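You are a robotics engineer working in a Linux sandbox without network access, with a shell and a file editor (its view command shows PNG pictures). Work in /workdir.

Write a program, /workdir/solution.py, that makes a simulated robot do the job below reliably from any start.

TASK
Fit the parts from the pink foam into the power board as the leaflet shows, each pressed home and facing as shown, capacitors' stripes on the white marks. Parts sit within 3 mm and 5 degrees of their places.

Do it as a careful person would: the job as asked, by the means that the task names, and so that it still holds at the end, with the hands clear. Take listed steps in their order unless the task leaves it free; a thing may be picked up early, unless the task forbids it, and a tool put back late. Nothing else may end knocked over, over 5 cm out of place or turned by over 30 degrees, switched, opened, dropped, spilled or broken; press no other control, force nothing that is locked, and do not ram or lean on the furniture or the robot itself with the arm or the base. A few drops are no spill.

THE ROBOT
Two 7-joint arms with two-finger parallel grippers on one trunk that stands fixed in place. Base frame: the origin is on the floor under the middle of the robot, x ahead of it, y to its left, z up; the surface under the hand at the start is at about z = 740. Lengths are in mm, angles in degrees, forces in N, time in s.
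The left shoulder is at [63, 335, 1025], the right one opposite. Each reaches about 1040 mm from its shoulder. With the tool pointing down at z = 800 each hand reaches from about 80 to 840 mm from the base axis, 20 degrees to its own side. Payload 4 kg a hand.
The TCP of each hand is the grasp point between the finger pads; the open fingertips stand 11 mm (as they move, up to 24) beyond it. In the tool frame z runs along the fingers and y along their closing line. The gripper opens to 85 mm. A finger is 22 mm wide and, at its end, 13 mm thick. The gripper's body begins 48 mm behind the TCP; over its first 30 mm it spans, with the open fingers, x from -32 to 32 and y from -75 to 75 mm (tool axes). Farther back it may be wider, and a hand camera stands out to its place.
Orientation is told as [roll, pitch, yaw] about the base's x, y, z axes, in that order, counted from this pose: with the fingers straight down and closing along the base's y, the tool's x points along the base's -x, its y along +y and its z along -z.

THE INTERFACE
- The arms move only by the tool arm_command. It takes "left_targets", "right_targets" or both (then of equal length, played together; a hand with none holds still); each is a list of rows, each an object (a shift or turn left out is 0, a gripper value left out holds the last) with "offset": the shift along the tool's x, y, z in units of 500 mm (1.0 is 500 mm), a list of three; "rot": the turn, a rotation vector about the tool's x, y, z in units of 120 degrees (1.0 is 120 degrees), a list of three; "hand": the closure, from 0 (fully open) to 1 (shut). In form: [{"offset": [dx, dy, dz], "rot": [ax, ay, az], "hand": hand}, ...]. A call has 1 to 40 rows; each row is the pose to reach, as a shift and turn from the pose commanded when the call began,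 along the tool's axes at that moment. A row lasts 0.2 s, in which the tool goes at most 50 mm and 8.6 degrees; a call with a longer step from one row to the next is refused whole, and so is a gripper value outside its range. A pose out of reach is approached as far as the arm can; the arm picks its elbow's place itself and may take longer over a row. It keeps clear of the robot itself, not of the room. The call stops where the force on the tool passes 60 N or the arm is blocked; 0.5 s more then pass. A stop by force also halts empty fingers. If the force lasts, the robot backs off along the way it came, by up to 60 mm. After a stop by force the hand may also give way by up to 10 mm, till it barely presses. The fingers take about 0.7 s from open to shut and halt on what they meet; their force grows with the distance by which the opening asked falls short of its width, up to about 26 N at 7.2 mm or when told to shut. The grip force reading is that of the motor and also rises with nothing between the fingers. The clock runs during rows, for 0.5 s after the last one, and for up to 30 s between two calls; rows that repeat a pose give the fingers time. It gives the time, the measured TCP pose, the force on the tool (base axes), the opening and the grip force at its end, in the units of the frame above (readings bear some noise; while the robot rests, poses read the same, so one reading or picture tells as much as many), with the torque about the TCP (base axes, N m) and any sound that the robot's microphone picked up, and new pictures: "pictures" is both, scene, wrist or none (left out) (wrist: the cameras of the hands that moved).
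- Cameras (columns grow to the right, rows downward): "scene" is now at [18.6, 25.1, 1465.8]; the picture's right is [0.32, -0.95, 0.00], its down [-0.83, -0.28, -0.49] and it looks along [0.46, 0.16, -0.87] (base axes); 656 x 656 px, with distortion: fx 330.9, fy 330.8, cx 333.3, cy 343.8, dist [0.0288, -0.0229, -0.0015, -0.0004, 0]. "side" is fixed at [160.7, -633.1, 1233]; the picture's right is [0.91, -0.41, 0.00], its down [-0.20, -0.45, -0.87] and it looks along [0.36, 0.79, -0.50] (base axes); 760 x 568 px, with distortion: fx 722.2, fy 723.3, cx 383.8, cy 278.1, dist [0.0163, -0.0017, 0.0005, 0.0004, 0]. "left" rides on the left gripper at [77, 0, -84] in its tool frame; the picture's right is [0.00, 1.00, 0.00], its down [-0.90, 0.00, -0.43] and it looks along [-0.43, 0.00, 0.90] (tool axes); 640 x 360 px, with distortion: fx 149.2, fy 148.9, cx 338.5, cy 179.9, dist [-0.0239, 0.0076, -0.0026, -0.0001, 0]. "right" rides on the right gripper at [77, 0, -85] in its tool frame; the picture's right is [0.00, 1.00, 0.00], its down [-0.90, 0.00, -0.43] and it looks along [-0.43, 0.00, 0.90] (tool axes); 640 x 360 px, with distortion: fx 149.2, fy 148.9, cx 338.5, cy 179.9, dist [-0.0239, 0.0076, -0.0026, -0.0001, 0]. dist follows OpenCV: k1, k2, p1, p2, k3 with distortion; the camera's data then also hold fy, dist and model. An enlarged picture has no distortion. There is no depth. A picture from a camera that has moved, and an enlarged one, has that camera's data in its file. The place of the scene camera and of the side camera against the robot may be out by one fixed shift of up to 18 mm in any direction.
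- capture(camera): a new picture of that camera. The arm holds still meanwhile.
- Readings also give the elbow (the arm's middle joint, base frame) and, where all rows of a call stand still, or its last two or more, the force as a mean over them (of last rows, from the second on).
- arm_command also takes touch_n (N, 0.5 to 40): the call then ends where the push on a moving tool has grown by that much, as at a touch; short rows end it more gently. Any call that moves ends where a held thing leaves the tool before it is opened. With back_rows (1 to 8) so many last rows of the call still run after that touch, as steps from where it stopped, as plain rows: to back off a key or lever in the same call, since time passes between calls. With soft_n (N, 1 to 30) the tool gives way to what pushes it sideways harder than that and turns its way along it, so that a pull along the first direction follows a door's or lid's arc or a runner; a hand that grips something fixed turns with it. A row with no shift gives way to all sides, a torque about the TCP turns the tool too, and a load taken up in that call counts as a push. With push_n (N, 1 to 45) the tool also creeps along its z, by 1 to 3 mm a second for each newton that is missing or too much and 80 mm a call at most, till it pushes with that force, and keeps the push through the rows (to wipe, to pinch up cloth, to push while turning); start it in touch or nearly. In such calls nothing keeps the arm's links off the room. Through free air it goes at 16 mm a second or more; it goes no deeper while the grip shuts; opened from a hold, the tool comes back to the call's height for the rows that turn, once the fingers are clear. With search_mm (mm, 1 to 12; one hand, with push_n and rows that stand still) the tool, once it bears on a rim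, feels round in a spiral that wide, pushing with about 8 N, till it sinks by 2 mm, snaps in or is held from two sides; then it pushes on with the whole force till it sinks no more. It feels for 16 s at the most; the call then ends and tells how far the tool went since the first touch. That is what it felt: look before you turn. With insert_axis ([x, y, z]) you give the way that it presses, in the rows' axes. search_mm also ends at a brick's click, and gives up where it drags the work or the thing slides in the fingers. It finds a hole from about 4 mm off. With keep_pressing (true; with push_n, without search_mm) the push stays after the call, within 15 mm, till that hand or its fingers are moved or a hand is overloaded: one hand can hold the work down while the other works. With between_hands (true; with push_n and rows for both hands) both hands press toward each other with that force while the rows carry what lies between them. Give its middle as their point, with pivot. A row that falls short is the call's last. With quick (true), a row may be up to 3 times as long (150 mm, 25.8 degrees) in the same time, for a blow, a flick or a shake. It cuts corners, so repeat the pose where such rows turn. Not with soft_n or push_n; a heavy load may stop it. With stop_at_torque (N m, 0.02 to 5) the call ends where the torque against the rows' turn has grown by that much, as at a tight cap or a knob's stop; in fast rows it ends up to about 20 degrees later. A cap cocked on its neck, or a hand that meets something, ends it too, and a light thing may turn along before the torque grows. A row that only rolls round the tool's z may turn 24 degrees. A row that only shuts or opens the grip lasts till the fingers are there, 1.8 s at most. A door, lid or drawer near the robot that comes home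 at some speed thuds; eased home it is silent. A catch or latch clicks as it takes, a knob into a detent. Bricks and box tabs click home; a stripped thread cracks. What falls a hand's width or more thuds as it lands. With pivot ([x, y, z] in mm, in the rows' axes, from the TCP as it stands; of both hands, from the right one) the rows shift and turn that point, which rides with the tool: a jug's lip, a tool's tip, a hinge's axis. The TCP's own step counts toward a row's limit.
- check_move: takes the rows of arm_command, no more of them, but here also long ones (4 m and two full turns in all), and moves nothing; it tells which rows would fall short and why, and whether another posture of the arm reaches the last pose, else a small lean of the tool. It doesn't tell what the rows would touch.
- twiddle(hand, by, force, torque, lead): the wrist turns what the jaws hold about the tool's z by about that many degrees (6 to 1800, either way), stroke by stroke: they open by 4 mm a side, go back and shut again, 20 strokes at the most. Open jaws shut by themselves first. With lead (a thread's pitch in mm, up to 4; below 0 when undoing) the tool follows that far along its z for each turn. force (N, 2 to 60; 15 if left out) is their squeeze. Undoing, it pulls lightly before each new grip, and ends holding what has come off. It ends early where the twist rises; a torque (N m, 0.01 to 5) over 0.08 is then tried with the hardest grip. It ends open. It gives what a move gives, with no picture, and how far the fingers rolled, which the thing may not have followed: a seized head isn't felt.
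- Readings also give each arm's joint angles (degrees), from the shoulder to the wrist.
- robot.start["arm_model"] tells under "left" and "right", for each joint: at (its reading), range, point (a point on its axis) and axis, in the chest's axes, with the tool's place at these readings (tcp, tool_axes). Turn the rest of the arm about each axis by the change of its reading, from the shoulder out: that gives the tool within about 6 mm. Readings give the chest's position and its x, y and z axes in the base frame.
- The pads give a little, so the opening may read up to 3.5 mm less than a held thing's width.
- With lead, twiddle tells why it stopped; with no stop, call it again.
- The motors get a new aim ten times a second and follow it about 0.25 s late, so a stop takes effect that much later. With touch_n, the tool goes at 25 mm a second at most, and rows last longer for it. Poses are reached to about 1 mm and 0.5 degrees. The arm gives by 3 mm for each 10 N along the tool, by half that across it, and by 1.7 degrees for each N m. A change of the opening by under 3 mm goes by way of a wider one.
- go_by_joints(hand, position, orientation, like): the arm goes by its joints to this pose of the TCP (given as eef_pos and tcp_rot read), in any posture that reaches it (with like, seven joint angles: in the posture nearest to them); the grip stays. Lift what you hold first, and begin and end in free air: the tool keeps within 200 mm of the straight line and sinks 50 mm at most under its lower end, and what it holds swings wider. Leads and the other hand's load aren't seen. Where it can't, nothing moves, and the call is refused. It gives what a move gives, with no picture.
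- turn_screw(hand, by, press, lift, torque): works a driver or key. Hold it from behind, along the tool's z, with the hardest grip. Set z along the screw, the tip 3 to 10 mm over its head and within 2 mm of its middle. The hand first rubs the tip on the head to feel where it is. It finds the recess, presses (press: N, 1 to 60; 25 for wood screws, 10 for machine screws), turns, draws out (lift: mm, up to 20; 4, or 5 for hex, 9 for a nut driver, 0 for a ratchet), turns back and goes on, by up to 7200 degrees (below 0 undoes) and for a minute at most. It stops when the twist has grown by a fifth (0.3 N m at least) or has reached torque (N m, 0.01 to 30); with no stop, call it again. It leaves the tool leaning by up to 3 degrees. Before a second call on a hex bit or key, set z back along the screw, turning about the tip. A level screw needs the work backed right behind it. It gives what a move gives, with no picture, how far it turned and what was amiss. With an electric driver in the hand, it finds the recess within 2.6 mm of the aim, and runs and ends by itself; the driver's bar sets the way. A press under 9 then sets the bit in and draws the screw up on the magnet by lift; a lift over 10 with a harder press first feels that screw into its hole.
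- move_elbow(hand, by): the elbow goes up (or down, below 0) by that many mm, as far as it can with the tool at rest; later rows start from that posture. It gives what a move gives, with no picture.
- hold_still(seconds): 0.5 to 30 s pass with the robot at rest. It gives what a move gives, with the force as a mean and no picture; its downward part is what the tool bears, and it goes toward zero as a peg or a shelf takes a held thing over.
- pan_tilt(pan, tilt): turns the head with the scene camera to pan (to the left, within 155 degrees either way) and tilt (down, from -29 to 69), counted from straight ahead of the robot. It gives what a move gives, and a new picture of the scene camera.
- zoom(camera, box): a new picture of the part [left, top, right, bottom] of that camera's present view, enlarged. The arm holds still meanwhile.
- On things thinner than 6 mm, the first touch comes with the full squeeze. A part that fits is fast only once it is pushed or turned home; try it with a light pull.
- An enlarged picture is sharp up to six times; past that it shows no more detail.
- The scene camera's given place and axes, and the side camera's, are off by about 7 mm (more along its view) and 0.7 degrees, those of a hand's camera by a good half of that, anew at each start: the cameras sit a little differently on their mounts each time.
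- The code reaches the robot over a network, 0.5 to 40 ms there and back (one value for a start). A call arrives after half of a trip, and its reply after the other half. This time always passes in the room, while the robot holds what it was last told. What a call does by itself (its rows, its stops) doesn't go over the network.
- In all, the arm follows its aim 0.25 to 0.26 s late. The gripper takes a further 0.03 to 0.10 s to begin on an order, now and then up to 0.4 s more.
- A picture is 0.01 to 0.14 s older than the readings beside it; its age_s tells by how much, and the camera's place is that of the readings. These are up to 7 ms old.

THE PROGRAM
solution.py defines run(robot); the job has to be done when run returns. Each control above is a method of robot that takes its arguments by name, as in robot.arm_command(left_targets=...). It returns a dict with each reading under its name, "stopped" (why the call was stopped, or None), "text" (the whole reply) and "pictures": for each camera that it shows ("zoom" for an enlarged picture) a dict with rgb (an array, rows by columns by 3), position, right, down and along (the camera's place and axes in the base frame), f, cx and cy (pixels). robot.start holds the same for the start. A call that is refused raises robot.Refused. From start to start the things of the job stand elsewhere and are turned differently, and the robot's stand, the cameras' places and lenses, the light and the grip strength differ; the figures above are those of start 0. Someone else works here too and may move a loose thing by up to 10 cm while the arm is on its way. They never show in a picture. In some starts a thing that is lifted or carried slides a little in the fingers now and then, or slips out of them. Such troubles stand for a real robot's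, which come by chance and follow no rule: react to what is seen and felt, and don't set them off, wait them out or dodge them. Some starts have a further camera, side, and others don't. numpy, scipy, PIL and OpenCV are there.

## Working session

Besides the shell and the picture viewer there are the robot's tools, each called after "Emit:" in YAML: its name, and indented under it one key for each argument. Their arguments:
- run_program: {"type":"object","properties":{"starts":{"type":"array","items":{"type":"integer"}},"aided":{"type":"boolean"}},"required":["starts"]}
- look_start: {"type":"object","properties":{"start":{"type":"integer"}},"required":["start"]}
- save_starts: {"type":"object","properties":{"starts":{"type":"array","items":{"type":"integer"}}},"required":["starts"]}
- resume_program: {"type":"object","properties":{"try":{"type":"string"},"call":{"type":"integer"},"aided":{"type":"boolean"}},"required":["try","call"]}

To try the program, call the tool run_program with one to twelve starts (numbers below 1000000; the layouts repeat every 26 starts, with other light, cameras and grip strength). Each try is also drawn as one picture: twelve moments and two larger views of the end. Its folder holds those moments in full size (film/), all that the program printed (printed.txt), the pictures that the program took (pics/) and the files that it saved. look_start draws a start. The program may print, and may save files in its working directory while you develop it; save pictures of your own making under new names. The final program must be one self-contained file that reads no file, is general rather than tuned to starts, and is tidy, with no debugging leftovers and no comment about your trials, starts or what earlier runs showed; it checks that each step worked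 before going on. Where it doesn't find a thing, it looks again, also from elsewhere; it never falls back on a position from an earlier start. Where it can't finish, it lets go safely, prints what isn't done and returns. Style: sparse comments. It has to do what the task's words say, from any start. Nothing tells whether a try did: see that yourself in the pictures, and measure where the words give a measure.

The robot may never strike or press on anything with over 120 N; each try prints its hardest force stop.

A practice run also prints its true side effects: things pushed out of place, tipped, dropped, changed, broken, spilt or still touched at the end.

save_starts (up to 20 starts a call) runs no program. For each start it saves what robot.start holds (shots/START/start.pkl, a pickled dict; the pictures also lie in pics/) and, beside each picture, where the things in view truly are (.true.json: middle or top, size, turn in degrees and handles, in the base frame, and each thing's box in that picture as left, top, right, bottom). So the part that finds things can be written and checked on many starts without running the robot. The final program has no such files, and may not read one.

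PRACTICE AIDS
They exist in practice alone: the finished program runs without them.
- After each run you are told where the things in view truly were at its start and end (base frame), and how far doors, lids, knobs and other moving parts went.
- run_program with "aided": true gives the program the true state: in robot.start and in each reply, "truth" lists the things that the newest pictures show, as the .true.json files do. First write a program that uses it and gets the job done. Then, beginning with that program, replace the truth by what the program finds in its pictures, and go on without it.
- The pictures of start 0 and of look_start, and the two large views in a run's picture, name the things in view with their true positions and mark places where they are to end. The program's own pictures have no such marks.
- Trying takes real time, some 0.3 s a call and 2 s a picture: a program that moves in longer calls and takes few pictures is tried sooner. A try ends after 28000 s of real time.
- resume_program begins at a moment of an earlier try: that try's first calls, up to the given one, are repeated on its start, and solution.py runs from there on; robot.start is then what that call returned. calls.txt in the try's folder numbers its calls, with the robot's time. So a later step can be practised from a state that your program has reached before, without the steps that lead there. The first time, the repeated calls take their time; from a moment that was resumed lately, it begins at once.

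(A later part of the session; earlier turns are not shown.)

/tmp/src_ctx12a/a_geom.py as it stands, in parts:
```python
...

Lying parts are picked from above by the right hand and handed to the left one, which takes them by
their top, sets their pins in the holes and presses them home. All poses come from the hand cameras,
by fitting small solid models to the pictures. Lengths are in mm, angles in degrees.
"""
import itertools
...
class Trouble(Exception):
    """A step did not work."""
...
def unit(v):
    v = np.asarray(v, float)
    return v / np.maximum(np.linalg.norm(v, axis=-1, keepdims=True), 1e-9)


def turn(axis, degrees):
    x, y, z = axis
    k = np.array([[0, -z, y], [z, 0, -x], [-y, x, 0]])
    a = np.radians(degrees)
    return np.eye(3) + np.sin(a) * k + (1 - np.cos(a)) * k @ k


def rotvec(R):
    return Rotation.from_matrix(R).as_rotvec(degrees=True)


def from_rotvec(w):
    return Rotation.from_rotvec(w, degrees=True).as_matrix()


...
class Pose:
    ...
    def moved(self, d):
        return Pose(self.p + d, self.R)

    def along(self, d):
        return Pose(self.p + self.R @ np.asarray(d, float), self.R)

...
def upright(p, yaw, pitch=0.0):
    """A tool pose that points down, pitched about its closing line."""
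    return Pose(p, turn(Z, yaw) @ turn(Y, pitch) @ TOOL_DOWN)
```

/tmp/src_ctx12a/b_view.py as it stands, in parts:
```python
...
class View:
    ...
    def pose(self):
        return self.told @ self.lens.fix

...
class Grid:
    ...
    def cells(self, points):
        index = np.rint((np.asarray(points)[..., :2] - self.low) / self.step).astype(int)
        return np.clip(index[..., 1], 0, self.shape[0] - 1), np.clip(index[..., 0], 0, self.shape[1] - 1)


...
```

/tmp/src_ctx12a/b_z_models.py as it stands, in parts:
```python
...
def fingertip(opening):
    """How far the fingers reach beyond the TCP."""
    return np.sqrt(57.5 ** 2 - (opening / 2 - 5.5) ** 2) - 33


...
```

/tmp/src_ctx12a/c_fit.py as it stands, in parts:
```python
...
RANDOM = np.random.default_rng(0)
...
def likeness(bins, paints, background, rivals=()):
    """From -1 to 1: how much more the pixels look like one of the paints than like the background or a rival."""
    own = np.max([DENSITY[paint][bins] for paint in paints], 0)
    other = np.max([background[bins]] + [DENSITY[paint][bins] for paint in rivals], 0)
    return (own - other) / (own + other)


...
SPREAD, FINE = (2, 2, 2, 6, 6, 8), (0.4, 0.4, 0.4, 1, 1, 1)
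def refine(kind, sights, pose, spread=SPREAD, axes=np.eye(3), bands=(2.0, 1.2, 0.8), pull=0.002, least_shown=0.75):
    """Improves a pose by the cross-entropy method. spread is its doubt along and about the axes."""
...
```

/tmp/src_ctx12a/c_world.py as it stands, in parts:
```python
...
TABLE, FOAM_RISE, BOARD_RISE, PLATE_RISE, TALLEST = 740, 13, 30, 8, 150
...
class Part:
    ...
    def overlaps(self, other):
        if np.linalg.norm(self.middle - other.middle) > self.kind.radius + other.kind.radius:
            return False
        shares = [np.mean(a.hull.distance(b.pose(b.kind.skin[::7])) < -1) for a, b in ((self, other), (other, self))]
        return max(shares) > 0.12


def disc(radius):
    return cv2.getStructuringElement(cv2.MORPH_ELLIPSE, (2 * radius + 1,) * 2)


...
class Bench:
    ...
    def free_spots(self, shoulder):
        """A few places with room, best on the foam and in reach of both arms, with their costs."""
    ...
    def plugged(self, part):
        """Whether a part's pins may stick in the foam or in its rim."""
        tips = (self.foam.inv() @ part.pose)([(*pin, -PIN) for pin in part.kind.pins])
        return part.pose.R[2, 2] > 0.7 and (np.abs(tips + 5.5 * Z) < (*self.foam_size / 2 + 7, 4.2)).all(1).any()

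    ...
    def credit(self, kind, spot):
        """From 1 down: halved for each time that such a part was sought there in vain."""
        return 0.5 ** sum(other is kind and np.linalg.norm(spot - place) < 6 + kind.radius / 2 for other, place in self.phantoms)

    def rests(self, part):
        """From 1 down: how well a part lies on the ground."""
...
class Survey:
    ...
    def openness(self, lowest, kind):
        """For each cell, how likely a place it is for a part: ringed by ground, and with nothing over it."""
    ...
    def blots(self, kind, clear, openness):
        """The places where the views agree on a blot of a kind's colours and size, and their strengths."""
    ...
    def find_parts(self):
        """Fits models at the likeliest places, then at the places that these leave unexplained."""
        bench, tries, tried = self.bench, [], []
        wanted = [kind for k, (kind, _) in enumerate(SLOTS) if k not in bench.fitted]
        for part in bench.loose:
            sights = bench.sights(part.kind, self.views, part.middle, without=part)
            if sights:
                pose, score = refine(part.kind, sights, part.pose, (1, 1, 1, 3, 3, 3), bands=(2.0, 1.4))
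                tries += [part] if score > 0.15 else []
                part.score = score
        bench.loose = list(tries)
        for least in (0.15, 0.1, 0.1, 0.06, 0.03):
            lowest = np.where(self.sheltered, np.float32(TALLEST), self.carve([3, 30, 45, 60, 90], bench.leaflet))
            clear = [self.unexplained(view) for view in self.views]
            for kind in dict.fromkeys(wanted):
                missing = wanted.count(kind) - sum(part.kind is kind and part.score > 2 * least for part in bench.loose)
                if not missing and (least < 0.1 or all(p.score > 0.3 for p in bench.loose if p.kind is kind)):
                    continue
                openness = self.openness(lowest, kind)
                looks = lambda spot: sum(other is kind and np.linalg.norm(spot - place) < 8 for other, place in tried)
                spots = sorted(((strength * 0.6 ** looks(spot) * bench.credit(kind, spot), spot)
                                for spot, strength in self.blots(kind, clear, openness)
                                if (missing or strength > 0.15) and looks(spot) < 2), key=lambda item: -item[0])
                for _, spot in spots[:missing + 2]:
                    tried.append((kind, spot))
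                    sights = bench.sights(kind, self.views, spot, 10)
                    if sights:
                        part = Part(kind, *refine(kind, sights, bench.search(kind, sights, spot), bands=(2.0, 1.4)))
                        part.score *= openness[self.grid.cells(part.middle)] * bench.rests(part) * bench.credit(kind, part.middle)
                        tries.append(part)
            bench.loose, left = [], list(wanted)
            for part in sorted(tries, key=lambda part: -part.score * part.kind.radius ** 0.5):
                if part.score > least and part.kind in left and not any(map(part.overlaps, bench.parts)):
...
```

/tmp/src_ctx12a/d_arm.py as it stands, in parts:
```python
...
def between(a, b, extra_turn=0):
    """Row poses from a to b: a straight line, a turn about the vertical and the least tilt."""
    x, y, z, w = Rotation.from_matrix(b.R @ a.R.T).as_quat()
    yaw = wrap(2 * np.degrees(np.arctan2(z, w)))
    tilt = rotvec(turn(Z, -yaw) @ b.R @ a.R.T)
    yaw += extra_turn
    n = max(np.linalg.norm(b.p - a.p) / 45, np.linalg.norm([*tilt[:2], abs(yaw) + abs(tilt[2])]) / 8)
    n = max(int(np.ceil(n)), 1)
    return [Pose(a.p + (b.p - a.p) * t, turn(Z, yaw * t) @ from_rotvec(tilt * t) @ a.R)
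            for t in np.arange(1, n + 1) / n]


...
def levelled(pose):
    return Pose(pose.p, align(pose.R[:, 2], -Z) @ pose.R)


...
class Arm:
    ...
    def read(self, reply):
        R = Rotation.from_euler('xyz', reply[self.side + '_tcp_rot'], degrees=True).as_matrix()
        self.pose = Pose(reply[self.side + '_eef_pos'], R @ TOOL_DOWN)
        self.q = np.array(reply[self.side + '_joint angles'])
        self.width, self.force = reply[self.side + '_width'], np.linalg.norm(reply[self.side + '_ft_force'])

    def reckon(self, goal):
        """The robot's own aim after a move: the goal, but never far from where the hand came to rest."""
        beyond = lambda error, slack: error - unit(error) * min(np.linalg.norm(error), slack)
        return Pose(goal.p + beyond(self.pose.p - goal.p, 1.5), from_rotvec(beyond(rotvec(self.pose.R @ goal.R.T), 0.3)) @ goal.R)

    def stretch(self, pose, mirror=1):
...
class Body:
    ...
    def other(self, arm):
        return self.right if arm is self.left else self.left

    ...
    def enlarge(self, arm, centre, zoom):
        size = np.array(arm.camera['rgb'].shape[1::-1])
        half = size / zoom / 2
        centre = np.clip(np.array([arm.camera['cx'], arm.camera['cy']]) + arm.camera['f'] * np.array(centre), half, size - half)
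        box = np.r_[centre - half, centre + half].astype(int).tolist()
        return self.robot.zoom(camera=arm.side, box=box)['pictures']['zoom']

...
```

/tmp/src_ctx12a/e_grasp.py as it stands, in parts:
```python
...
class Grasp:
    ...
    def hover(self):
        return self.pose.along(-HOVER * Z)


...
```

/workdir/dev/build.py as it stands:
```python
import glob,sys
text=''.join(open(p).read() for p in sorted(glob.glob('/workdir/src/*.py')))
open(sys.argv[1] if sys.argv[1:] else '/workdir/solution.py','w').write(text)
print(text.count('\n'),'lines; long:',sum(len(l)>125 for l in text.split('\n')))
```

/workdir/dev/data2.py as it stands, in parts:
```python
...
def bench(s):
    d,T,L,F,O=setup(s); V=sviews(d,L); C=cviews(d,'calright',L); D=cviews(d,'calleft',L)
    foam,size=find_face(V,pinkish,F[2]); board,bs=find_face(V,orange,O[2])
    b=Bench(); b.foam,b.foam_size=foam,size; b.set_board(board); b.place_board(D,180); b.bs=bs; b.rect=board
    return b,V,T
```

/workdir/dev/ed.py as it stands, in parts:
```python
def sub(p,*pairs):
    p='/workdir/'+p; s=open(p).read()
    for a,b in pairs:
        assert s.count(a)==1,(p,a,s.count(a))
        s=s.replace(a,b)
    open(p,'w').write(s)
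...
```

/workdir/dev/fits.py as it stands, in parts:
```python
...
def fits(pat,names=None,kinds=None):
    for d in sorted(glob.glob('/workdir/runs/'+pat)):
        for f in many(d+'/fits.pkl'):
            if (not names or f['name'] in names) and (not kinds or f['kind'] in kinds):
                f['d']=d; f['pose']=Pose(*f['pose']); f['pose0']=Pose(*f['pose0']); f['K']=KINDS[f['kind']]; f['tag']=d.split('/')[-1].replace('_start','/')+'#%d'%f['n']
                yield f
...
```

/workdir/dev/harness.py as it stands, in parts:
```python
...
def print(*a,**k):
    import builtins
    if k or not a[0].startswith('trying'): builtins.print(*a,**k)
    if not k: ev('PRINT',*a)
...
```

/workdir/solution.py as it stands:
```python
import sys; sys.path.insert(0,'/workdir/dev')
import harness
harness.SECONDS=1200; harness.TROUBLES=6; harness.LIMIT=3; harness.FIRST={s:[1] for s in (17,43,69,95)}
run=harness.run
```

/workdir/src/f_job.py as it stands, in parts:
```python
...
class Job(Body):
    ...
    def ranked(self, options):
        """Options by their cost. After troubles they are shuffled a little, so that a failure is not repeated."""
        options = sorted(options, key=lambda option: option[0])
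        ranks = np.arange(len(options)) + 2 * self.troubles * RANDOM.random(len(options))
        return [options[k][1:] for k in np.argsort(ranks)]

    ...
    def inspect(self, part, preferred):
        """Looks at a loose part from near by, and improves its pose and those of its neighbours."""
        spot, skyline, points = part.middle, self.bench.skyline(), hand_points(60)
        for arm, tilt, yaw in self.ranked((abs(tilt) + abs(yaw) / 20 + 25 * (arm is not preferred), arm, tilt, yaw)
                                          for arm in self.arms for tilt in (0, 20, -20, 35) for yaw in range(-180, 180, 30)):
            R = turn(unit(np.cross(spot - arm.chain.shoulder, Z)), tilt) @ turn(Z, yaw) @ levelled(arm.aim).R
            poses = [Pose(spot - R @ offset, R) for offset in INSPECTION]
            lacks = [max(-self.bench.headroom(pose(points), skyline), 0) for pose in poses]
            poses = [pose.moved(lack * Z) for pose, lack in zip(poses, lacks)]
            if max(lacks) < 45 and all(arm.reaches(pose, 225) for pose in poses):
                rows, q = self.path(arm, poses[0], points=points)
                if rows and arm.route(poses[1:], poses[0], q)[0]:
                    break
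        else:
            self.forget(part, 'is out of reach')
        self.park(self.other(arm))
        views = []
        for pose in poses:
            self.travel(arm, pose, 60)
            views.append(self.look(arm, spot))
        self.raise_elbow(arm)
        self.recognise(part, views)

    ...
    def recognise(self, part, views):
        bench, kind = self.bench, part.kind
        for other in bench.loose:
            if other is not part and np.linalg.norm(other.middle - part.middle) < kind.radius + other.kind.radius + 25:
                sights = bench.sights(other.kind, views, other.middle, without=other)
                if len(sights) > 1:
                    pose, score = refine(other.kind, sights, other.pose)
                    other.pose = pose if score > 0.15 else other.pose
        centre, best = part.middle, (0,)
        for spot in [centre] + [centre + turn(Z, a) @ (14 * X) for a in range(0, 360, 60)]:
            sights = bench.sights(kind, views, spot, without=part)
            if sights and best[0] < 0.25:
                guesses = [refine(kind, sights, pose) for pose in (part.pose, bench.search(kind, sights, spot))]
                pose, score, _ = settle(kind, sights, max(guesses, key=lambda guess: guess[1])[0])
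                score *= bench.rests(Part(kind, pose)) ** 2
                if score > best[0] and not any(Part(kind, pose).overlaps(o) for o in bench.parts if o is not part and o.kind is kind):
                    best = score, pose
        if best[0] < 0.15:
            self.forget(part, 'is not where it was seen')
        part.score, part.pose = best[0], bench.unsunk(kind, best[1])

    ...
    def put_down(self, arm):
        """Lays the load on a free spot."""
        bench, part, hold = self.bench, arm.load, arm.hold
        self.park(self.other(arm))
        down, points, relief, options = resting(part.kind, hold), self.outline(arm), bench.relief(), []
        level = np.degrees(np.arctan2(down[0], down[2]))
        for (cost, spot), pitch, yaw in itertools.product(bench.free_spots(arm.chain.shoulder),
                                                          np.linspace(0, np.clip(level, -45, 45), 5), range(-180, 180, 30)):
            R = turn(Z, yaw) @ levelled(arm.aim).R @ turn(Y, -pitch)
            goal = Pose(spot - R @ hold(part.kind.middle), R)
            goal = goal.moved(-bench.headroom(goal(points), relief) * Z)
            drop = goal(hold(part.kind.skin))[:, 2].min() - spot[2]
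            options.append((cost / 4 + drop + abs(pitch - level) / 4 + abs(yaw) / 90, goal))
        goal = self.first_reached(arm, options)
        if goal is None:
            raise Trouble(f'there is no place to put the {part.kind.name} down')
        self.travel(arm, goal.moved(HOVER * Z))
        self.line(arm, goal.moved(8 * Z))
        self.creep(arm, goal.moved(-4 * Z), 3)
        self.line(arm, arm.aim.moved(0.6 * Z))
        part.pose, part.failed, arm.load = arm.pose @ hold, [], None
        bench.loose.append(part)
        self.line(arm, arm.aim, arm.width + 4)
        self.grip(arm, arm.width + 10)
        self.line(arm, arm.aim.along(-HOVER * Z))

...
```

```bash
cd /workdir; cat src/c_fit.py
```

```text
# ---------------------------------------------------------------- fitting models to pictures

RANDOM = np.random.default_rng(0)
SLANTS, CHANCE = 8, 0.12
BOUNCES = np.log([(1, 1, 1), (1, 1, 1), (0.88, 1.02, 1.1), (1.28, 0.86, 0.87), (1.2, 1.0, 0.7)])


def colour_bins(rgb):
    coarse = (np.sqrt(np.clip(rgb, 0, 255) + 20.0) * 2.9 - 12.9).astype(np.int32)
    return (coarse[..., 0] * 36 + coarse[..., 1]) * 36 + coarse[..., 2]


def density(rgb):
    counts = np.bincount(colour_bins(rgb).ravel(), minlength=36 ** 3).astype(np.float32)
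    return ndimage.gaussian_filter(counts.reshape(36, 36, 36), 0.55, truncate=2).ravel() / max(counts.sum(), 1)


def paint_density(colour, darkest, gloss, n=80000):
    shade = 1.25 * darkest ** RANDOM.random((n, 1))
    shade[::6] = 1.25 * darkest * RANDOM.uniform(0.45, 1, shade[::6].shape)
    shade[1::12] = RANDOM.uniform(1.25, 1.55, shade[1::12].shape)
    tint = RANDOM.normal(0, 0.025, (n, 3)) + BOUNCES[RANDOM.integers(0, len(BOUNCES), n)] * RANDOM.random((n, 1)) ** 2
    matt = shade * colour * np.exp(tint * np.clip(1.6 - shade, 0.5, 1.2))
    sheen = gloss * shade ** 0.4 * np.exp(tint + RANDOM.normal(0, 0.85, (n, 1)))
    return density((matt ** 2.2 + sheen ** 2.2) ** (1 / 2.2) + RANDOM.normal(0, 2.5, (n, 3)))


DENSITY = {name: paint_density(*paint) for name, paint in PAINTS.items()}


def surroundings(pixels):
    """The density of colours that are no part: those given, also in shadow, and a little of any."""
    pixels = pixels[::max(len(pixels) // 4000, 1)]
    return density(np.vstack([pixels, pixels, pixels * 0.8, pixels * 0.6])) + 3e-5


def likeness(bins, paints, background, rivals=()):
    """From -1 to 1: how much more the pixels look like one of the paints than like the background or a rival."""
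    own = np.max([DENSITY[paint][bins] for paint in paints], 0)
    other = np.max([background[bins]] + [DENSITY[paint][bins] for paint in rivals], 0)
    return (own - other) / (own + other)


def blur(image, pixels):
    return cv2.GaussianBlur(image, (0, 0), max(pixels, 0.3))


class Window:
    """A small square picture from the eye, centred on a target, with step mm to a pixel there."""

    def __init__(self, eye, target, reach, step, right=None):
        along = unit(target - eye)
        right = np.cross(along, Z if abs(along[2]) < 0.8 else X) if right is None else right
        self.right = right = unit(right - along * (along @ right))
        self.eye, self.step, self.half = eye, step, int(reach / step)
        self.size, self.range = 2 * self.half + 1, np.linalg.norm(target - eye)
        f = self.range / step
        K = np.array([[f, 0, self.half], [0, f, self.half], [0, 0, 1]]) @ [right, np.cross(along, right), along]
        self.matrix, self.to_ray = np.c_[K, -K @ eye], np.linalg.inv(K)

    def draw(self, solids):
        """For each pixel the inverse depth, the index of the solid in front (else -1) and its normal."""
        n = self.size
        near, owner, normal = np.zeros((n, n), np.float32), np.full((n, n), -1), np.zeros((n, n, 3), np.float32)
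        for index, solid in enumerate(solids):
            q = solid.corners @ self.matrix[:, :3].T + self.matrix[:, 3]
            low, high = np.zeros(2, int), np.full(2, n)
            if q[:, 2].min() > 1:
                uv = q[:, :2] / q[:, 2:]
                low, high = np.clip(uv.min(0), 0, n).astype(int), np.clip(uv.max(0) + 1, 0, n).astype(int)
            above = solid.planes[:, :3] @ self.eye + solid.planes[:, 3] + 1e-7
            front = above > 0
            if (low >= high).any() or not front.any():
                continue
            a, b, c = (-(solid.planes[:, :3] @ self.to_ray).T / above).astype(np.float32)[..., None, None]
            u, v = (np.arange(low[k], high[k], dtype=np.float32) for k in (0, 1))
            s = a * u + (b * v[:, None] + c)
            enter, cut = s[front], np.s_[low[1]:high[1], low[0]:high[0]]
            first = enter.min(0)
            hit = (first > s[~front].max(0)) & (first > near[cut])
            near[cut][hit], owner[cut][hit] = first[hit], index
            normal[cut][hit] = solid.planes[front, :3][enter[:, hit].argmin(0)]
        return near, owner, normal


def slopes(image):
    return cv2.Sobel(image, -1, 1, 0), cv2.Sobel(image, -1, 0, 1)


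def stencil(kind, eye, band, count, step, covers=(), right=None):
    """Probes of a part seen from the eye (in its frame): place, channel and signed weight. Also how rich the view is.

    Channel 0 tells edges, 1 any paint of the part, and the next ones one paint each. The last ones
    tell edges by their slant, and are used if the picture's right is given.
    """
    window = Window(eye, kind.middle, 1.08 * kind.radius + 2.5 * band, step, right)
    near, owner, normal = window.draw(kind.solids)
    paint = np.array([kind.paints.index(solid.paint) for solid in kind.solids] + [-1])[owner]
    patch = 2 * paint + np.array([solid in kind.marks for solid in kind.solids] + [False])[owner]
    edges = np.zeros(near.shape, np.float32)
    for a, b in ((np.s_[1:], np.s_[:-1]), (np.s_[:, 1:], np.s_[:, :-1])):
        jump = np.abs(near[a] - near[b]) * window.range ** 2 > 1.5 + 3 * step
        edge = (patch[a] != patch[b]) | jump | (paint[a] >= 0) & ((normal[a] * normal[b]).sum(-1) < 0.8)
        edges[a] = np.maximum(edges[a], edge)
        edges[b] = np.maximum(edges[b], edge)
    wide = band / step
    inside = (owner >= 0).astype(np.float32)
    layers = [blur(edges, 0.4 * wide), inside] + [(paint == k).astype(np.float32) for k in range(len(kind.paints))]
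    weights = np.array([layer - share * blur(layer, wide) for layer, share in zip(layers, [1] + [0.9] * 9)])
    weights[0] *= 0.5 * np.abs(weights[1:]).sum() / np.abs(weights[0]).sum() if right is None else 1.5 * wide
    spread = (blur(near, wide) + 1e-9 / window.range) / (blur(inside, wide) + 1e-9)
    near = np.where(owner >= 0, near, spread)
    total = np.abs(weights).sum()
    if covers:
        front, cover, _ = window.draw(covers)
        clutter = np.array([solid.paint != 'ground' for solid in covers] + [False])[cover]
        hidden = ((front > near) | clutter & (owner < 0)).astype(np.uint8)
        weights *= cv2.dilate(hidden, np.ones((2 * int(wide / 2) + 3,) * 2)) == 0
    sums = np.cumsum(np.abs(weights), dtype=float)
    picks = np.searchsorted(sums, (np.arange(count) + RANDOM.random(count)) * sums[-1] / count)
    channel, v, u = np.unravel_index(np.minimum(picks, len(sums) - 1), weights.shape)
    points = eye + np.c_[u, v, np.ones(count)] @ window.to_ray.T / near[v, u, None]
    weight = np.sign(weights[channel, v, u]) * sums[-1] / total / count
    if right is not None:
        du, dv = slopes(blur(edges, 1))
        slant = np.arctan2(blur(2 * du * dv, 0.7 * wide), blur(du * du - dv * dv, 0.7 * wide))[v, u] / (2 * np.pi)
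        channel = np.where(channel, channel, len(layers) + np.rint(slant * SLANTS) % SLANTS)
    probes = [part.astype(np.float32) for part in (np.c_[points, np.ones(count)].T, channel, weight)]
    return probes, total * step ** 2 / (30 * band * kind.radius)


class Sight:
    """What one view shows around a point, in the channels of a kind's stencils."""

    def __init__(self, view, kind, centre, slack=6, others=()):
        self.view, self.kind = view, kind
        scale = view.scale(centre)
        reach = 1.25 * kind.radius + slack + 6
        self.window = window = Window(view.pose.p, centre, reach, max(0.9 / scale, reach / 85))
        H, size = view.matrix[:, :3] @ window.to_ray, (window.size,) * 2
        warp = lambda image, **border: cv2.warpPerspective(
            image, H, size, flags=cv2.INTER_LINEAR | cv2.WARP_INVERSE_MAP, **border)
        self.rgb = warp(blur(view.rgb, 0.4 * window.step * scale), borderMode=cv2.BORDER_REPLICATE)
        seen = warp(np.ones(view.rgb.shape[:2], np.float32)) > 0.99
        self.covers = view.covers + list(others)
        far = np.hypot(*(np.indices(size) - window.half)) * window.step > kind.radius + slack / 2
        paper = window.draw([solid for solid in others if solid.paint == 'paper'])[1] >= 0
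        bins, around = colour_bins(self.rgb), far & seen & ~paper
        for paint in kind.paints:
            alike = around & (DENSITY[paint][bins] > 2e-4)
            if alike.sum() < 0.25 * around.sum():
                around &= ~alike
        background = surroundings(self.rgb[around])
        du, dv = slopes(blur(np.log(self.rgb + np.float32(25)), 0.7))
        across = np.array([np.sqrt(((du * np.cos(a) + dv * np.sin(a)) ** 2).mean(-1))
                           for a in np.arange(SLANTS) * np.pi / SLANTS])
        edges = np.vstack([across.max(0)[None], (across - np.roll(across, SLANTS // 2, 0)).clip(0)])
        edges = 2 * edges / (edges + 0.25) - 1
        maps = [edges[0], likeness(bins, kind.paints, background)]
        maps += [likeness(bins, [paint], background, [p for p in kind.paints if p != paint and {p, paint} != {'white', 'metal'}])
                 for paint in kind.paints] + list(edges[1:])
        seen[[0, -1]] = seen[:, [0, -1]] = False
        self.maps, self.seen = np.array(maps, np.float32), seen

    def soften(self, mm):
        self.stack = np.vstack([blur(layer, mm / self.window.step) * self.seen for layer in self.maps])

    def probes(self, pose, band, count):
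        """The stencil of the part at a pose. Readies the picture for it."""
        back, band = pose.inv(), max(band, 1.6 * self.window.step)
        self.soften(0.3 * band)
        return stencil(self.kind, back(self.window.eye), band, count, max(band / 2.5, self.kind.radius / 45),
                       [solid.placed(back) for solid in self.covers], back.R @ self.window.right)

    def score(self, frames, points, channel, weight):
        """How well the probes agree with the picture, for each of the 4 x 4 frames."""
        q = (self.window.matrix @ frames).astype(np.float32) @ points
        v = np.clip(q[:, 1] / q[:, 2], 0, self.window.size - 1) + channel * self.window.size
        return (cv2.remap(self.stack, q[:, 0] / q[:, 2], v, cv2.INTER_LINEAR) * weight).sum(-1)


def frames_of(kind, turns, middles):
    frames = np.tile(np.eye(4), (len(middles), 1, 1))
    frames[:, :3, :3], frames[:, :3, 3] = turns, middles - turns @ kind.middle
    return frames


def sphere(n):
    z, a = 1 - (2 * np.arange(n) + 1) / n, np.arange(n) * np.pi * (3 - 5 ** 0.5)
    return np.c_[np.sqrt(1 - z * z) * np.cos(a), np.sqrt(1 - z * z) * np.sin(a), z]


DIRECTIONS = sphere(200)


def rough_score(kind, sights, turns, middles):
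    band = 1 + kind.radius / 16
    if kind.stencils is None:
        made = [stencil(kind, kind.middle + 280 * d, band, 160, kind.radius / 26)[0] for d in DIRECTIONS]
        kind.stencils = [np.array(part) for part in zip(*made)]
    frames, total = frames_of(kind, turns, middles), 0
    for sight in sights:
        pick = (((sight.window.eye - middles)[:, None] @ turns)[:, 0] @ DIRECTIONS.T).argmax(1)
        total += sight.score(frames, *(part[pick] for part in kind.stencils))
    return total / len(sights)


def search(kind, sights, spot, floor, n=2400):
    """The best pose of a part near a spot, with no other guess. floor gives the height that bears it."""
    for sight in sights:
        sight.soften(0.6 + kind.radius / 50)
    rests = Rotation.from_rotvec([[0, 0, 0], [180, 0, 0], [0, 90, 0], [0, -90, 0]] + 2 * [[90, 0, 0], [-90, 0, 0]],
                                 degrees=True)[RANDOM.integers(0, 8, n)]
    spin = lambda: Rotation.from_rotvec(RANDOM.uniform(0, 2 * np.pi, (n, 1)) * Z)
    turns = (spin() * (rests * spin() if kind.rolls else rests)).as_matrix()
    odd = np.arange(n) % 3 == 0
    turns[odd] = Rotation.from_quat(RANDOM.normal(size=(odd.sum(), 4))).as_matrix()
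    middles = spot + RANDOM.normal(0, 1 + kind.radius / 6, (n, 3))
    drop = -(turns[:, 2] @ (kind.hull.corners - kind.middle).T).min(1)
    levels = floor(middles + RANDOM.normal(0, 8, (n, 3)))
    sunk = (turns[:, 2, 2] > 0.9) * RANDOM.choice([0, PIN], n)
    middles[:, 2] = levels + drop - sunk + odd * RANDOM.uniform(0, 4, n)
    scores = rough_score(kind, sights, turns, middles)
    for keep, brood, size in ((90, 10, 1.0), (50, 14, 0.75), (24, 22, 0.55), (12, 30, 0.4), (5, 50, 0.25)):
        order, kept = np.argsort(-scores)[:600], []
        while len(order) and len(kept) < keep:
            kept.append(order[0])
            alike = np.einsum('nij,ij->n', turns[order], turns[order[0]]) > 1 + 2 * np.cos(np.radians(18))
            order = order[~alike | (np.linalg.norm(middles[order] - middles[order[0]], axis=1) > 4)]
        parents = np.repeat(kept, brood)
        twist = Rotation.from_rotvec(RANDOM.normal(0, size, (len(parents), 3)) * [7, 7, 10], degrees=True)
        new = twist.as_matrix() @ turns[parents], middles[parents] + RANDOM.normal(0, size * (1 + kind.radius / 20), (len(parents), 3))
        scores = np.r_[scores[kept], rough_score(kind, sights, *new)]
        turns, middles = np.vstack([turns[kept], new[0]]), np.vstack([middles[kept], new[1]])
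    frame = frames_of(kind, turns, middles)[scores.argmax()]
    return Pose(frame[:3, 3], frame[:3, :3]), scores.max()


SPREAD, FINE = (2, 2, 2, 6, 6, 8), (0.4, 0.4, 0.4, 1, 1, 1)


def refine(kind, sights, pose, spread=SPREAD, axes=np.eye(3), bands=(2.0, 1.2, 0.8), pull=0.002, least_shown=0.75):
    """Improves a pose by the cross-entropy method. spread is its doubt along and about the axes."""
    spread, start = np.array(spread, float), pose(kind.middle)
    mean, cover = np.zeros(6), np.eye(6)

    def frames(x):
        twist = Rotation.from_rotvec((x[:, 3:] * spread[3:]) @ axes.T, degrees=True).as_matrix()
        return frames_of(kind, twist @ pose.R, start + (x[:, :3] * spread[:3]) @ axes.T)

    def pose_at(x):
        frame = frames(x[None])[0]
        return Pose(frame[:3, 3], frame[:3, :3])

    for band in bands:
        probes = [sight.probes(pose_at(mean), band, 1800 // (len(sights) + 1) + 200)[0] for sight in sights]
        shown = max(sum(np.abs(weight).sum() for _, _, weight in probes), least_shown * len(sights))
        agree = lambda f: sum(sight.score(f, *probe) for sight, probe in zip(sights, probes)) / shown
        for _ in range(5):
            x = RANDOM.normal(size=(40, 6)) @ np.linalg.cholesky(cover).T
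            x = mean + np.vstack([x, -x])
            best = x[np.argsort(pull * (x ** 2).sum(1) - agree(frames(x)))[:14]]
            cover = 0.45 * cover + 0.55 * (best - mean).T @ (best - mean) / len(best) + 1e-5 * np.eye(6)
            mean = best.mean(0)
        cover = 1.5 * cover
    return pose_at(mean), float(agree(frames(mean[None]))[0])


def lookalikes(kind, pose, turns_over):
    """Poses in which the part fills nearly the same room."""
    spins = [turn(Z, a) for a in (range(0, 360, 45) if kind.rolls else (0, 180) if kind.faces else (0,))]
    if turns_over:
        size, swaps = kind.high - kind.low, []
        for R in Rotation.create_group('O').as_matrix():
            if np.abs(np.abs(R) @ size - size).max() < 0.25 * size.max() and \
                    not any(np.allclose(R, other @ turn(Z, 180)) or kind.rolls and np.allclose(R @ Z, other @ Z)
                            for other in swaps):
                swaps.append(R)
        spins = [swap @ spin for swap in swaps for spin in spins]
    return [pose @ Pose(kind.middle - R @ kind.middle, R) for R in spins]


def evidence(kind, sights, pose):
    """How much of a part the pictures bear out, beyond chance."""
    frames, total = frames_of(kind, pose.R[None], pose(kind.middle)[None]), 0
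    for sight in sights:
        probes, richness = sight.probes(pose, 1.0, 4000)
        total += richness * (sight.score(frames, *probes)[0] - CHANCE * np.abs(probes[2]).sum())
    return total / len(sights)


def cross_spins(kind, sights, pose):
    """The four spins of a can in which the cross on its top lies as in the pictures, if it is seen."""
    spins, darkness = np.arange(-44, 45, 2), 0
    angles, radii = np.radians(spins[:, None, None] + np.arange(45, 360, 90)[:, None]), np.linspace(0.2, 0.6, 7) * kind.high[1]
    arms = np.stack([radii * np.cos(angles), radii * np.sin(angles), 0 * radii * angles + kind.height], -1)
    shifts = np.array(list(itertools.product(*[np.linspace(-0.75, 0.75, 7)] * 2, [0])))
    for sight in sights:
        if angle(sight.window.eye - pose(kind.height * Z), pose.R[:, 2]) < 68:
            grey, scale = np.log(sight.view.rgb[..., 1] + np.float32(25)), sight.view.scale(pose.p)
            ridges = np.clip(blur(grey, 0.5 * scale) - blur(grey, 0.12 * scale), -0.1, 0.1)
            uv = sight.view.project(pose(arms.reshape(-1, 3) + shifts[:, None])).astype(np.float32)
            found = cv2.remap(ridges, uv, None, cv2.INTER_LINEAR).reshape(len(shifts), len(spins), -1).mean(-1).max(0)
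            darkness = darkness + found - np.median(found)
    if np.max(darkness) < 0.025:
        return []
    return [pose @ Pose(R=turn(Z, spins[darkness.argmax()] + a)) for a in (0, 90, 180, 270)]


def settle(kind, sights, pose, turns_over=True, trust=0.0, spread=SPREAD, axes=np.eye(3), **options):
    """The best fit from a pose and its lookalikes, its score, and by how much it beats those that face otherwise.

    Fits near the pose have a lead of trust.
    """
    def ranked(fits):
        lead = lambda other: trust * (differ(kind, pose, other) < 40) / (1 + (pose.gap(other)[0] / 4) ** 2)
        least = max(score for _, score in fits) - 0.12
        return sorted(((other, evidence(kind, sights, other) + lead(other)) for other, score in fits if score > least),
                      key=lambda fit: -fit[1])

    shakes = RANDOM.normal(size=(3, 6)).clip(-1.5, 1.5) * spread
    starts = lookalikes(kind, pose, turns_over) + [
        pose.turned(from_rotvec(axes @ x[3:]), pose(kind.middle)).moved(axes @ x[:3]) for x in (*shakes, *-shakes)]
    fits, spread = ranked([refine(kind, sights, start, spread, axes, (2.0, 1.2), **options) for start in starts]), 0.4 * np.array(spread)
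    best, score = refine(kind, sights, fits[0][0], np.maximum(spread, FINE), axes, (1.1, 0.8), **options)
    spins = cross_spins(kind, sights, best) if kind.rolls else []
    if spins:
        fits = ranked([refine(kind, sights, spin, FINE, axes, (0.9,), **options) for spin in spins])
        best = fits[0][0]
    return best, score, fits[0][1] - max((merit for other, merit in fits if differ(kind, best, other) > 50), default=0)


def differ(kind, a, b):
    """The angle between two poses of a part, but for a half turn that changes nothing."""
    return min(a.gap(b)[1], 180 if kind.faces else a.gap(b @ Pose(R=turn(Z, 180)))[1])
```

```bash
cd /workdir; awk 'length>120 {print FILENAME":"FNR": "length}' src/*.py | wc -l; awk 'length>120 {print FILENAME":"FNR":"$0}' src/*.py; python3 dev/build.py /tmp/sol.py; python3 - <<'E'
import ast,collections,re
t=open('/tmp/sol.py').read(); tree=ast.parse(t)
words=collections.Counter(re.findall(r'[A-Za-z_]\w*',t))
for n in ast.walk(tree):
    if isinstance(n,(ast.FunctionDef,ast.ClassDef)) and words[n.name]<2: print('unused def',n.name)
    if isinstance(n,ast.Name) and isinstance(n.ctx,ast.Store) and words[n.id]<2: print('unused',n.id)
    if isinstance(n,ast.Attribute) and isinstance(n.ctx,ast.Store) and words[n.attr]<2: print('unused attr',n.attr)
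    if isinstance(n,ast.FunctionDef):
        loads={m.id for m in ast.walk(n) if isinstance(m,ast.Name) and isinstance(m.ctx,ast.Load)}
        st={m.id for m in ast.walk(n) if isinstance(m,ast.Name) and isinstance(m.ctx,ast.Store)}|{a.arg for a in n.args.args}
        u=st-loads-{'_','self'}
        if u: print('local',n.name,u)
attrs=collections.Counter(m.attr for m in ast.walk(tree) if isinstance(m,ast.Attribute) and isinstance(m.ctx,ast.Load))
print({m.attr for m in ast.walk(tree) if isinstance(m,ast.Attribute) and isinstance(m.ctx,ast.Store) and not attrs[m.attr]})
E
```

```text
18
src/b_view.py:75:    spans = np.array([(np.array([(0, 0), picture['rgb'].shape[1::-1]]) - (picture['cx'], picture['cy'])) * f / picture['f']
src/c_fit.py:162:        maps += [likeness(bins, [paint], background, [p for p in kind.paints if p != paint and {p, paint} != {'white', 'metal'}])
src/c_fit.py:234:        new = twist.as_matrix() @ turns[parents], middles[parents] + RANDOM.normal(0, size * (1 + kind.radius / 20), (len(parents), 3))
src/c_fit.py:297:    angles, radii = np.radians(spins[:, None, None] + np.arange(45, 360, 90)[:, None]), np.linspace(0.2, 0.6, 7) * kind.high[1]
src/c_fit.py:326:    fits, spread = ranked([refine(kind, sights, start, spread, axes, (2.0, 1.2), **options) for start in starts]), 0.4 * np.array(spread)
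src/c_world.py:180:        return 0.5 ** sum(other is kind and np.linalg.norm(spot - place) < 6 + kind.radius / 2 for other, place in self.phantoms)
src/c_world.py:202:        ring = bench.foam(np.vstack([np.c_[np.cos(angles), np.sin(angles), -np.ones(60)] * [*bench.foam_size * size, FOAM_RISE]
src/c_world.py:271:        """The pixels that show no hand, no known part, no leaflet, no bare board and no dark rim of the foam or the board."""
src/c_world.py:321:                        part.score *= openness[self.grid.cells(part.middle)] * bench.rests(part) * bench.credit(kind, part.middle)
src/d_arm.py:103:        return Pose(goal.p + beyond(self.pose.p - goal.p, 1.5), from_rotvec(beyond(rotvec(self.pose.R @ goal.R.T), 0.3)) @ goal.R)
src/d_arm.py:156:            targets = [dict(grip, offset=(step.p / 500).tolist(), rot=(rotvec(step.R) / 120).tolist()) for step in steps]
src/d_arm.py:288:        centre = np.clip(np.array([arm.camera['cx'], arm.camera['cy']]) + arm.camera['f'] * np.array(centre), half, size - half)
src/f_job.py:109:                                          for arm in self.arms for tilt in (0, 20, -20, 35) for yaw in range(-180, 180, 30)):
src/f_job.py:148:                if score > best[0] and not any(Part(kind, pose).overlaps(o) for o in bench.parts if o is not part and o.kind is kind):
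src/f_job.py:234:        if not sights or refine(part.kind, sights, part.pose, (0.7, 0.7, 0.7, 2, 2, 2), bands=(1.4, 0.8))[1] < 0.3 * part.score:
src/f_job.py:341:            touch = Pose(R=turn(Z, 90 * arm.sign + side) @ turn(Y, tilt) @ upright(spot, yaw).R).along(-fingertip(0) * Z)
src/f_job.py:362:                                                          np.linspace(0, np.clip(level, -45, 45), 5), range(-180, 180, 30)):
src/f_job.py:504:        stands = (hover.moved(levelled(hover).R @ shift) for shift in ((-aside, 0, -5), (0, aside, -5), (0, -aside, -5), (0, 0, -60)))
2267 lines; long: 13
local between {'y', 'x'}
unused def __matmul__
unused def __call__
local find_parts {'pose'}
set()
```

```bash
cd /workdir; cat > /tmp/e.py <<'E'
from ed import *
sub('src/a_geom.py',
('''Lying parts are picked from above by the right hand and handed to the left one, which takes them by
their top, sets their pins in the holes and presses them home. All poses come from the hand cameras,
by fitting small solid models to the pictures. Lengths are in mm, angles in degrees.
''','''A standing part is taken by its top. A lying one is picked from above and handed to the other hand,
which takes it by its top. That hand sets the pins in their holes and presses the part home. All poses
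come from the hand cameras, by fitting small solid models to their pictures. Lengths are in mm, angles
in degrees, forces in N.
'''))
sub('src/b_view.py',
('''    spans = np.array([(np.array([(0, 0), picture['rgb'].shape[1::-1]]) - (picture['cx'], picture['cy'])) * f / picture['f']
                      for picture in pictures])
''','''    spans = np.array([(np.array([(0, 0), p['rgb'].shape[1::-1]]) - (p['cx'], p['cy'])) * f / p['f'] for p in pictures])
'''))
sub('src/c_fit.py',
('''        maps += [likeness(bins, [paint], background, [p for p in kind.paints if p != paint and {p, paint} != {'white', 'metal'}])
                 for paint in kind.paints] + list(edges[1:])
''','''        for paint in kind.paints:
            rivals = [other for other in kind.paints if other != paint and {other, paint} != {'white', 'metal'}]
            maps.append(likeness(bins, [paint], background, rivals))
'''),
("self.maps, self.seen = np.array(maps, np.float32), seen","self.maps, self.seen = np.array([*maps, *edges[1:]], np.float32), seen"),
('''        new = twist.as_matrix() @ turns[parents], middles[parents] + RANDOM.normal(0, size * (1 + kind.radius / 20), (len(parents), 3))
''','''        shift = RANDOM.normal(0, size * (1 + kind.radius / 20), (len(parents), 3))
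        new = twist.as_matrix() @ turns[parents], middles[parents] + shift
'''),
('''    angles, radii = np.radians(spins[:, None, None] + np.arange(45, 360, 90)[:, None]), np.linspace(0.2, 0.6, 7) * kind.high[1]
''','''    angles = np.radians(spins[:, None, None] + np.arange(45, 360, 90)[:, None])
    radii = np.linspace(0.2, 0.6, 7) * kind.high[1]
'''),
('''    fits, spread = ranked([refine(kind, sights, start, spread, axes, (2.0, 1.2), **options) for start in starts]), 0.4 * np.array(spread)
    best, score = refine(kind, sights, fits[0][0], np.maximum(spread, FINE), axes, (1.1, 0.8), **options)
''','''    fits = ranked([refine(kind, sights, start, spread, axes, (2.0, 1.2), **options) for start in starts])
    best, score = refine(kind, sights, fits[0][0], np.maximum(0.4 * np.array(spread), FINE), axes, (1.1, 0.8), **options)
'''.replace("    best, score = refine(kind, sights, fits[0][0], np.maximum(0.4 * np.array(spread), FINE), axes, (1.1, 0.8), **options)\n",
"    spread = np.maximum(0.4 * np.array(spread), FINE)\n    best, score = refine(kind, sights, fits[0][0], spread, axes, (1.1, 0.8), **options)\n")))
sub('src/c_world.py',
('''        return 0.5 ** sum(other is kind and np.linalg.norm(spot - place) < 6 + kind.radius / 2 for other, place in self.phantoms)
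''','''        return 0.5 ** count_near(self.phantoms, kind, spot, 6 + kind.radius / 2)
'''),
('''def disc(radius):''','''def count_near(records, kind, spot, reach):
    """How many of some kinds and places are of this kind and near this spot."""
    return sum(other is kind and np.linalg.norm(spot - place) < reach for other, place in records)


def disc(radius):'''),
('''        ring = bench.foam(np.vstack([np.c_[np.cos(angles), np.sin(angles), -np.ones(60)] * [*bench.foam_size * size, FOAM_RISE]
                                     for size in (0.75, 0.9, 1.05)]))
''','''        ring = np.c_[np.cos(angles), np.sin(angles), -np.ones(60)]
        ring = bench.foam(np.vstack([ring * [*bench.foam_size * size, FOAM_RISE] for size in (0.75, 0.9, 1.05)]))
'''),
('''"""The pixels that show no hand, no known part, no leaflet, no bare board and no dark rim of the foam or the board."""''',
 '''"""The pixels that show no hand, known part, leaflet, bare board or dark rim."""'''),
('''                        part.score *= openness[self.grid.cells(part.middle)] * bench.rests(part) * bench.credit(kind, part.middle)
''','''                        part.score *= openness[self.grid.cells(part.middle)] * bench.rests(part)
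                        part.score *= bench.credit(kind, part.middle)
'''),
('''                looks = lambda spot: sum(other is kind and np.linalg.norm(spot - place) < 8 for other, place in tried)
                spots = sorted(((strength * 0.6 ** looks(spot) * bench.credit(kind, spot), spot)
                                for spot, strength in self.blots(kind, clear, openness)
                                if (missing or strength > 0.15) and looks(spot) < 2), key=lambda item: -item[0])
                for _, spot in spots[:missing + 2]:
''','''                spots = [(strength * 0.6 ** count_near(tried, kind, spot, 8) * bench.credit(kind, spot), spot)
                         for spot, strength in self.blots(kind, clear, openness)
                         if (missing or strength > 0.15) and count_near(tried, kind, spot, 8) < 2]
                for _, spot in sorted(spots, key=lambda item: -item[0])[:missing + 2]:
'''),
('''                pose, score = refine(part.kind, sights, part.pose, (1, 1, 1, 3, 3, 3), bands=(2.0, 1.4))
                tries += [part] if score > 0.15 else []
                part.score = score
''','''                _, part.score = refine(part.kind, sights, part.pose, (1, 1, 1, 3, 3, 3), bands=(2.0, 1.4))
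                tries += [part] if part.score > 0.15 else []
'''))
sub('src/d_arm.py',
("    x, y, z, w = Rotation.from_matrix(b.R @ a.R.T).as_quat()","    z, w = Rotation.from_matrix(b.R @ a.R.T).as_quat()[2:]"),
('''        beyond = lambda error, slack: error - unit(error) * min(np.linalg.norm(error), slack)
        return Pose(goal.p + beyond(self.pose.p - goal.p, 1.5), from_rotvec(beyond(rotvec(self.pose.R @ goal.R.T), 0.3)) @ goal.R)
''','''        errors = (self.pose.p - goal.p, 1.5), (rotvec(self.pose.R @ goal.R.T), 0.3)
        shift, twist = (unit(error) * max(np.linalg.norm(error) - slack, 0) for error, slack in errors)
        return Pose(goal.p + shift, from_rotvec(twist) @ goal.R)
'''),
('''            targets = [dict(grip, offset=(step.p / 500).tolist(), rot=(rotvec(step.R) / 120).tolist()) for step in steps]
''','''            targets = [dict(grip, offset=(step.p / 500).tolist(), rot=(rotvec(step.R) / 120).tolist())
                       for step in steps]
'''),
('''        size = np.array(arm.camera['rgb'].shape[1::-1])
        half = size / zoom / 2
        centre = np.clip(np.array([arm.camera['cx'], arm.camera['cy']]) + arm.camera['f'] * np.array(centre), half, size - half)
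''','''        camera, size = arm.camera, np.array(arm.camera['rgb'].shape[1::-1])
        half = size / zoom / 2
        centre = np.clip((camera['cx'], camera['cy']) + camera['f'] * np.array(centre), half, size - half)
'''))
sub('src/f_job.py',
('''        for arm, tilt, yaw in self.ranked((abs(tilt) + abs(yaw) / 20 + 25 * (arm is not preferred), arm, tilt, yaw)
                                          for arm in self.arms for tilt in (0, 20, -20, 35) for yaw in range(-180, 180, 30)):
''','''        stands = itertools.product(self.arms, (0, 20, -20, 35), range(-180, 180, 30))
        for arm, tilt, yaw in self.ranked((abs(tilt) + abs(yaw) / 20 + 25 * (arm is not preferred), arm, tilt, yaw)
                                          for arm, tilt, yaw in stands):
'''),
('''        centre, best = part.middle, (0,)
''','''        centre, best = part.middle, (0,)
        twins = [other for other in bench.parts if other is not part and other.kind is kind]
'''),
("not any(Part(kind, pose).overlaps(o) for o in bench.parts if o is not part and o.kind is kind)","not any(map(Part(kind, pose).overlaps, twins))"),
('''        if not sights or refine(part.kind, sights, part.pose, (0.7, 0.7, 0.7, 2, 2, 2), bands=(1.4, 0.8))[1] < 0.3 * part.score:
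            part.failed.append(grasp.pose)
            raise Trouble(f'the {part.kind.name} has moved')
        goal = grasp.pose
        part.failed.append(goal)
''','''        goal, doubt = grasp.pose, (0.7, 0.7, 0.7, 2, 2, 2)
        part.failed.append(goal)
        if not sights or refine(part.kind, sights, part.pose, doubt, bands=(1.4, 0.8))[1] < 0.3 * part.score:
            raise Trouble(f'the {part.kind.name} has moved')
'''),
('''            touch = Pose(R=turn(Z, 90 * arm.sign + side) @ turn(Y, tilt) @ upright(spot, yaw).R).along(-fingertip(0) * Z)
''','''            R = turn(Z, 90 * arm.sign + side) @ turn(Y, tilt) @ upright(spot, yaw).R
            touch = Pose(R=R).along(-fingertip(0) * Z)
'''),
('''        for (cost, spot), pitch, yaw in itertools.product(bench.free_spots(arm.chain.shoulder),
                                                          np.linspace(0, np.clip(level, -45, 45), 5), range(-180, 180, 30)):
''','''        spots, pitches = bench.free_spots(arm.chain.shoulder), np.linspace(0, np.clip(level, -45, 45), 5)
        for (cost, spot), pitch, yaw in itertools.product(spots, pitches, range(-180, 180, 30)):
'''),
('''        stands = (hover.moved(levelled(hover).R @ shift) for shift in ((-aside, 0, -5), (0, aside, -5), (0, -aside, -5), (0, 0, -60)))
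''','''        stands = (hover.moved(levelled(hover).R @ shift)
                  for shift in ((-aside, 0, -5), (0, aside, -5), (0, -aside, -5), (0, 0, -60)))
'''),
('''        return self.bench.plugged(part) and \\
            any(kind is part.kind and np.linalg.norm(spot - part.middle) < 30 for kind, spot in self.tugged)
''','''        return self.bench.plugged(part) and count_near(self.tugged, part.kind, part.middle, 30) > 0
'''))
E
dev/py /tmp/e.py; awk 'length>120 {print FILENAME":"FNR":"$0}' src/*.py; cd dev; time ./fk 1 20 2>&1 | tail -5
```

```text
1 == 1
1    19 t 1243 cpu 25 arms gap 144 AC:mL12 CX:mL3 C2:mL3 T1:fR2
1 == 20
1    19 t 1384 cpu 31 arms gap 137 AC:mR9 DC:mL8 CX:gR3 CX:mL3 C3:mR5 LF:mR6 LF:gL2 T2:fL0 HOLD1/1.3s T1:fL1 HS:mR4 C1:fR1 HOLD1/0.7s
real	0m32.280s
user	0m57.240s
sys	0m0.644s
```

```bash
cd /workdir; python3 dev/build.py; cp solution.py /tmp/solution_v1.py; python3 -c "import ast;ast.parse(open('solution.py').read())"
```

```text
2279 lines; long: 0
```

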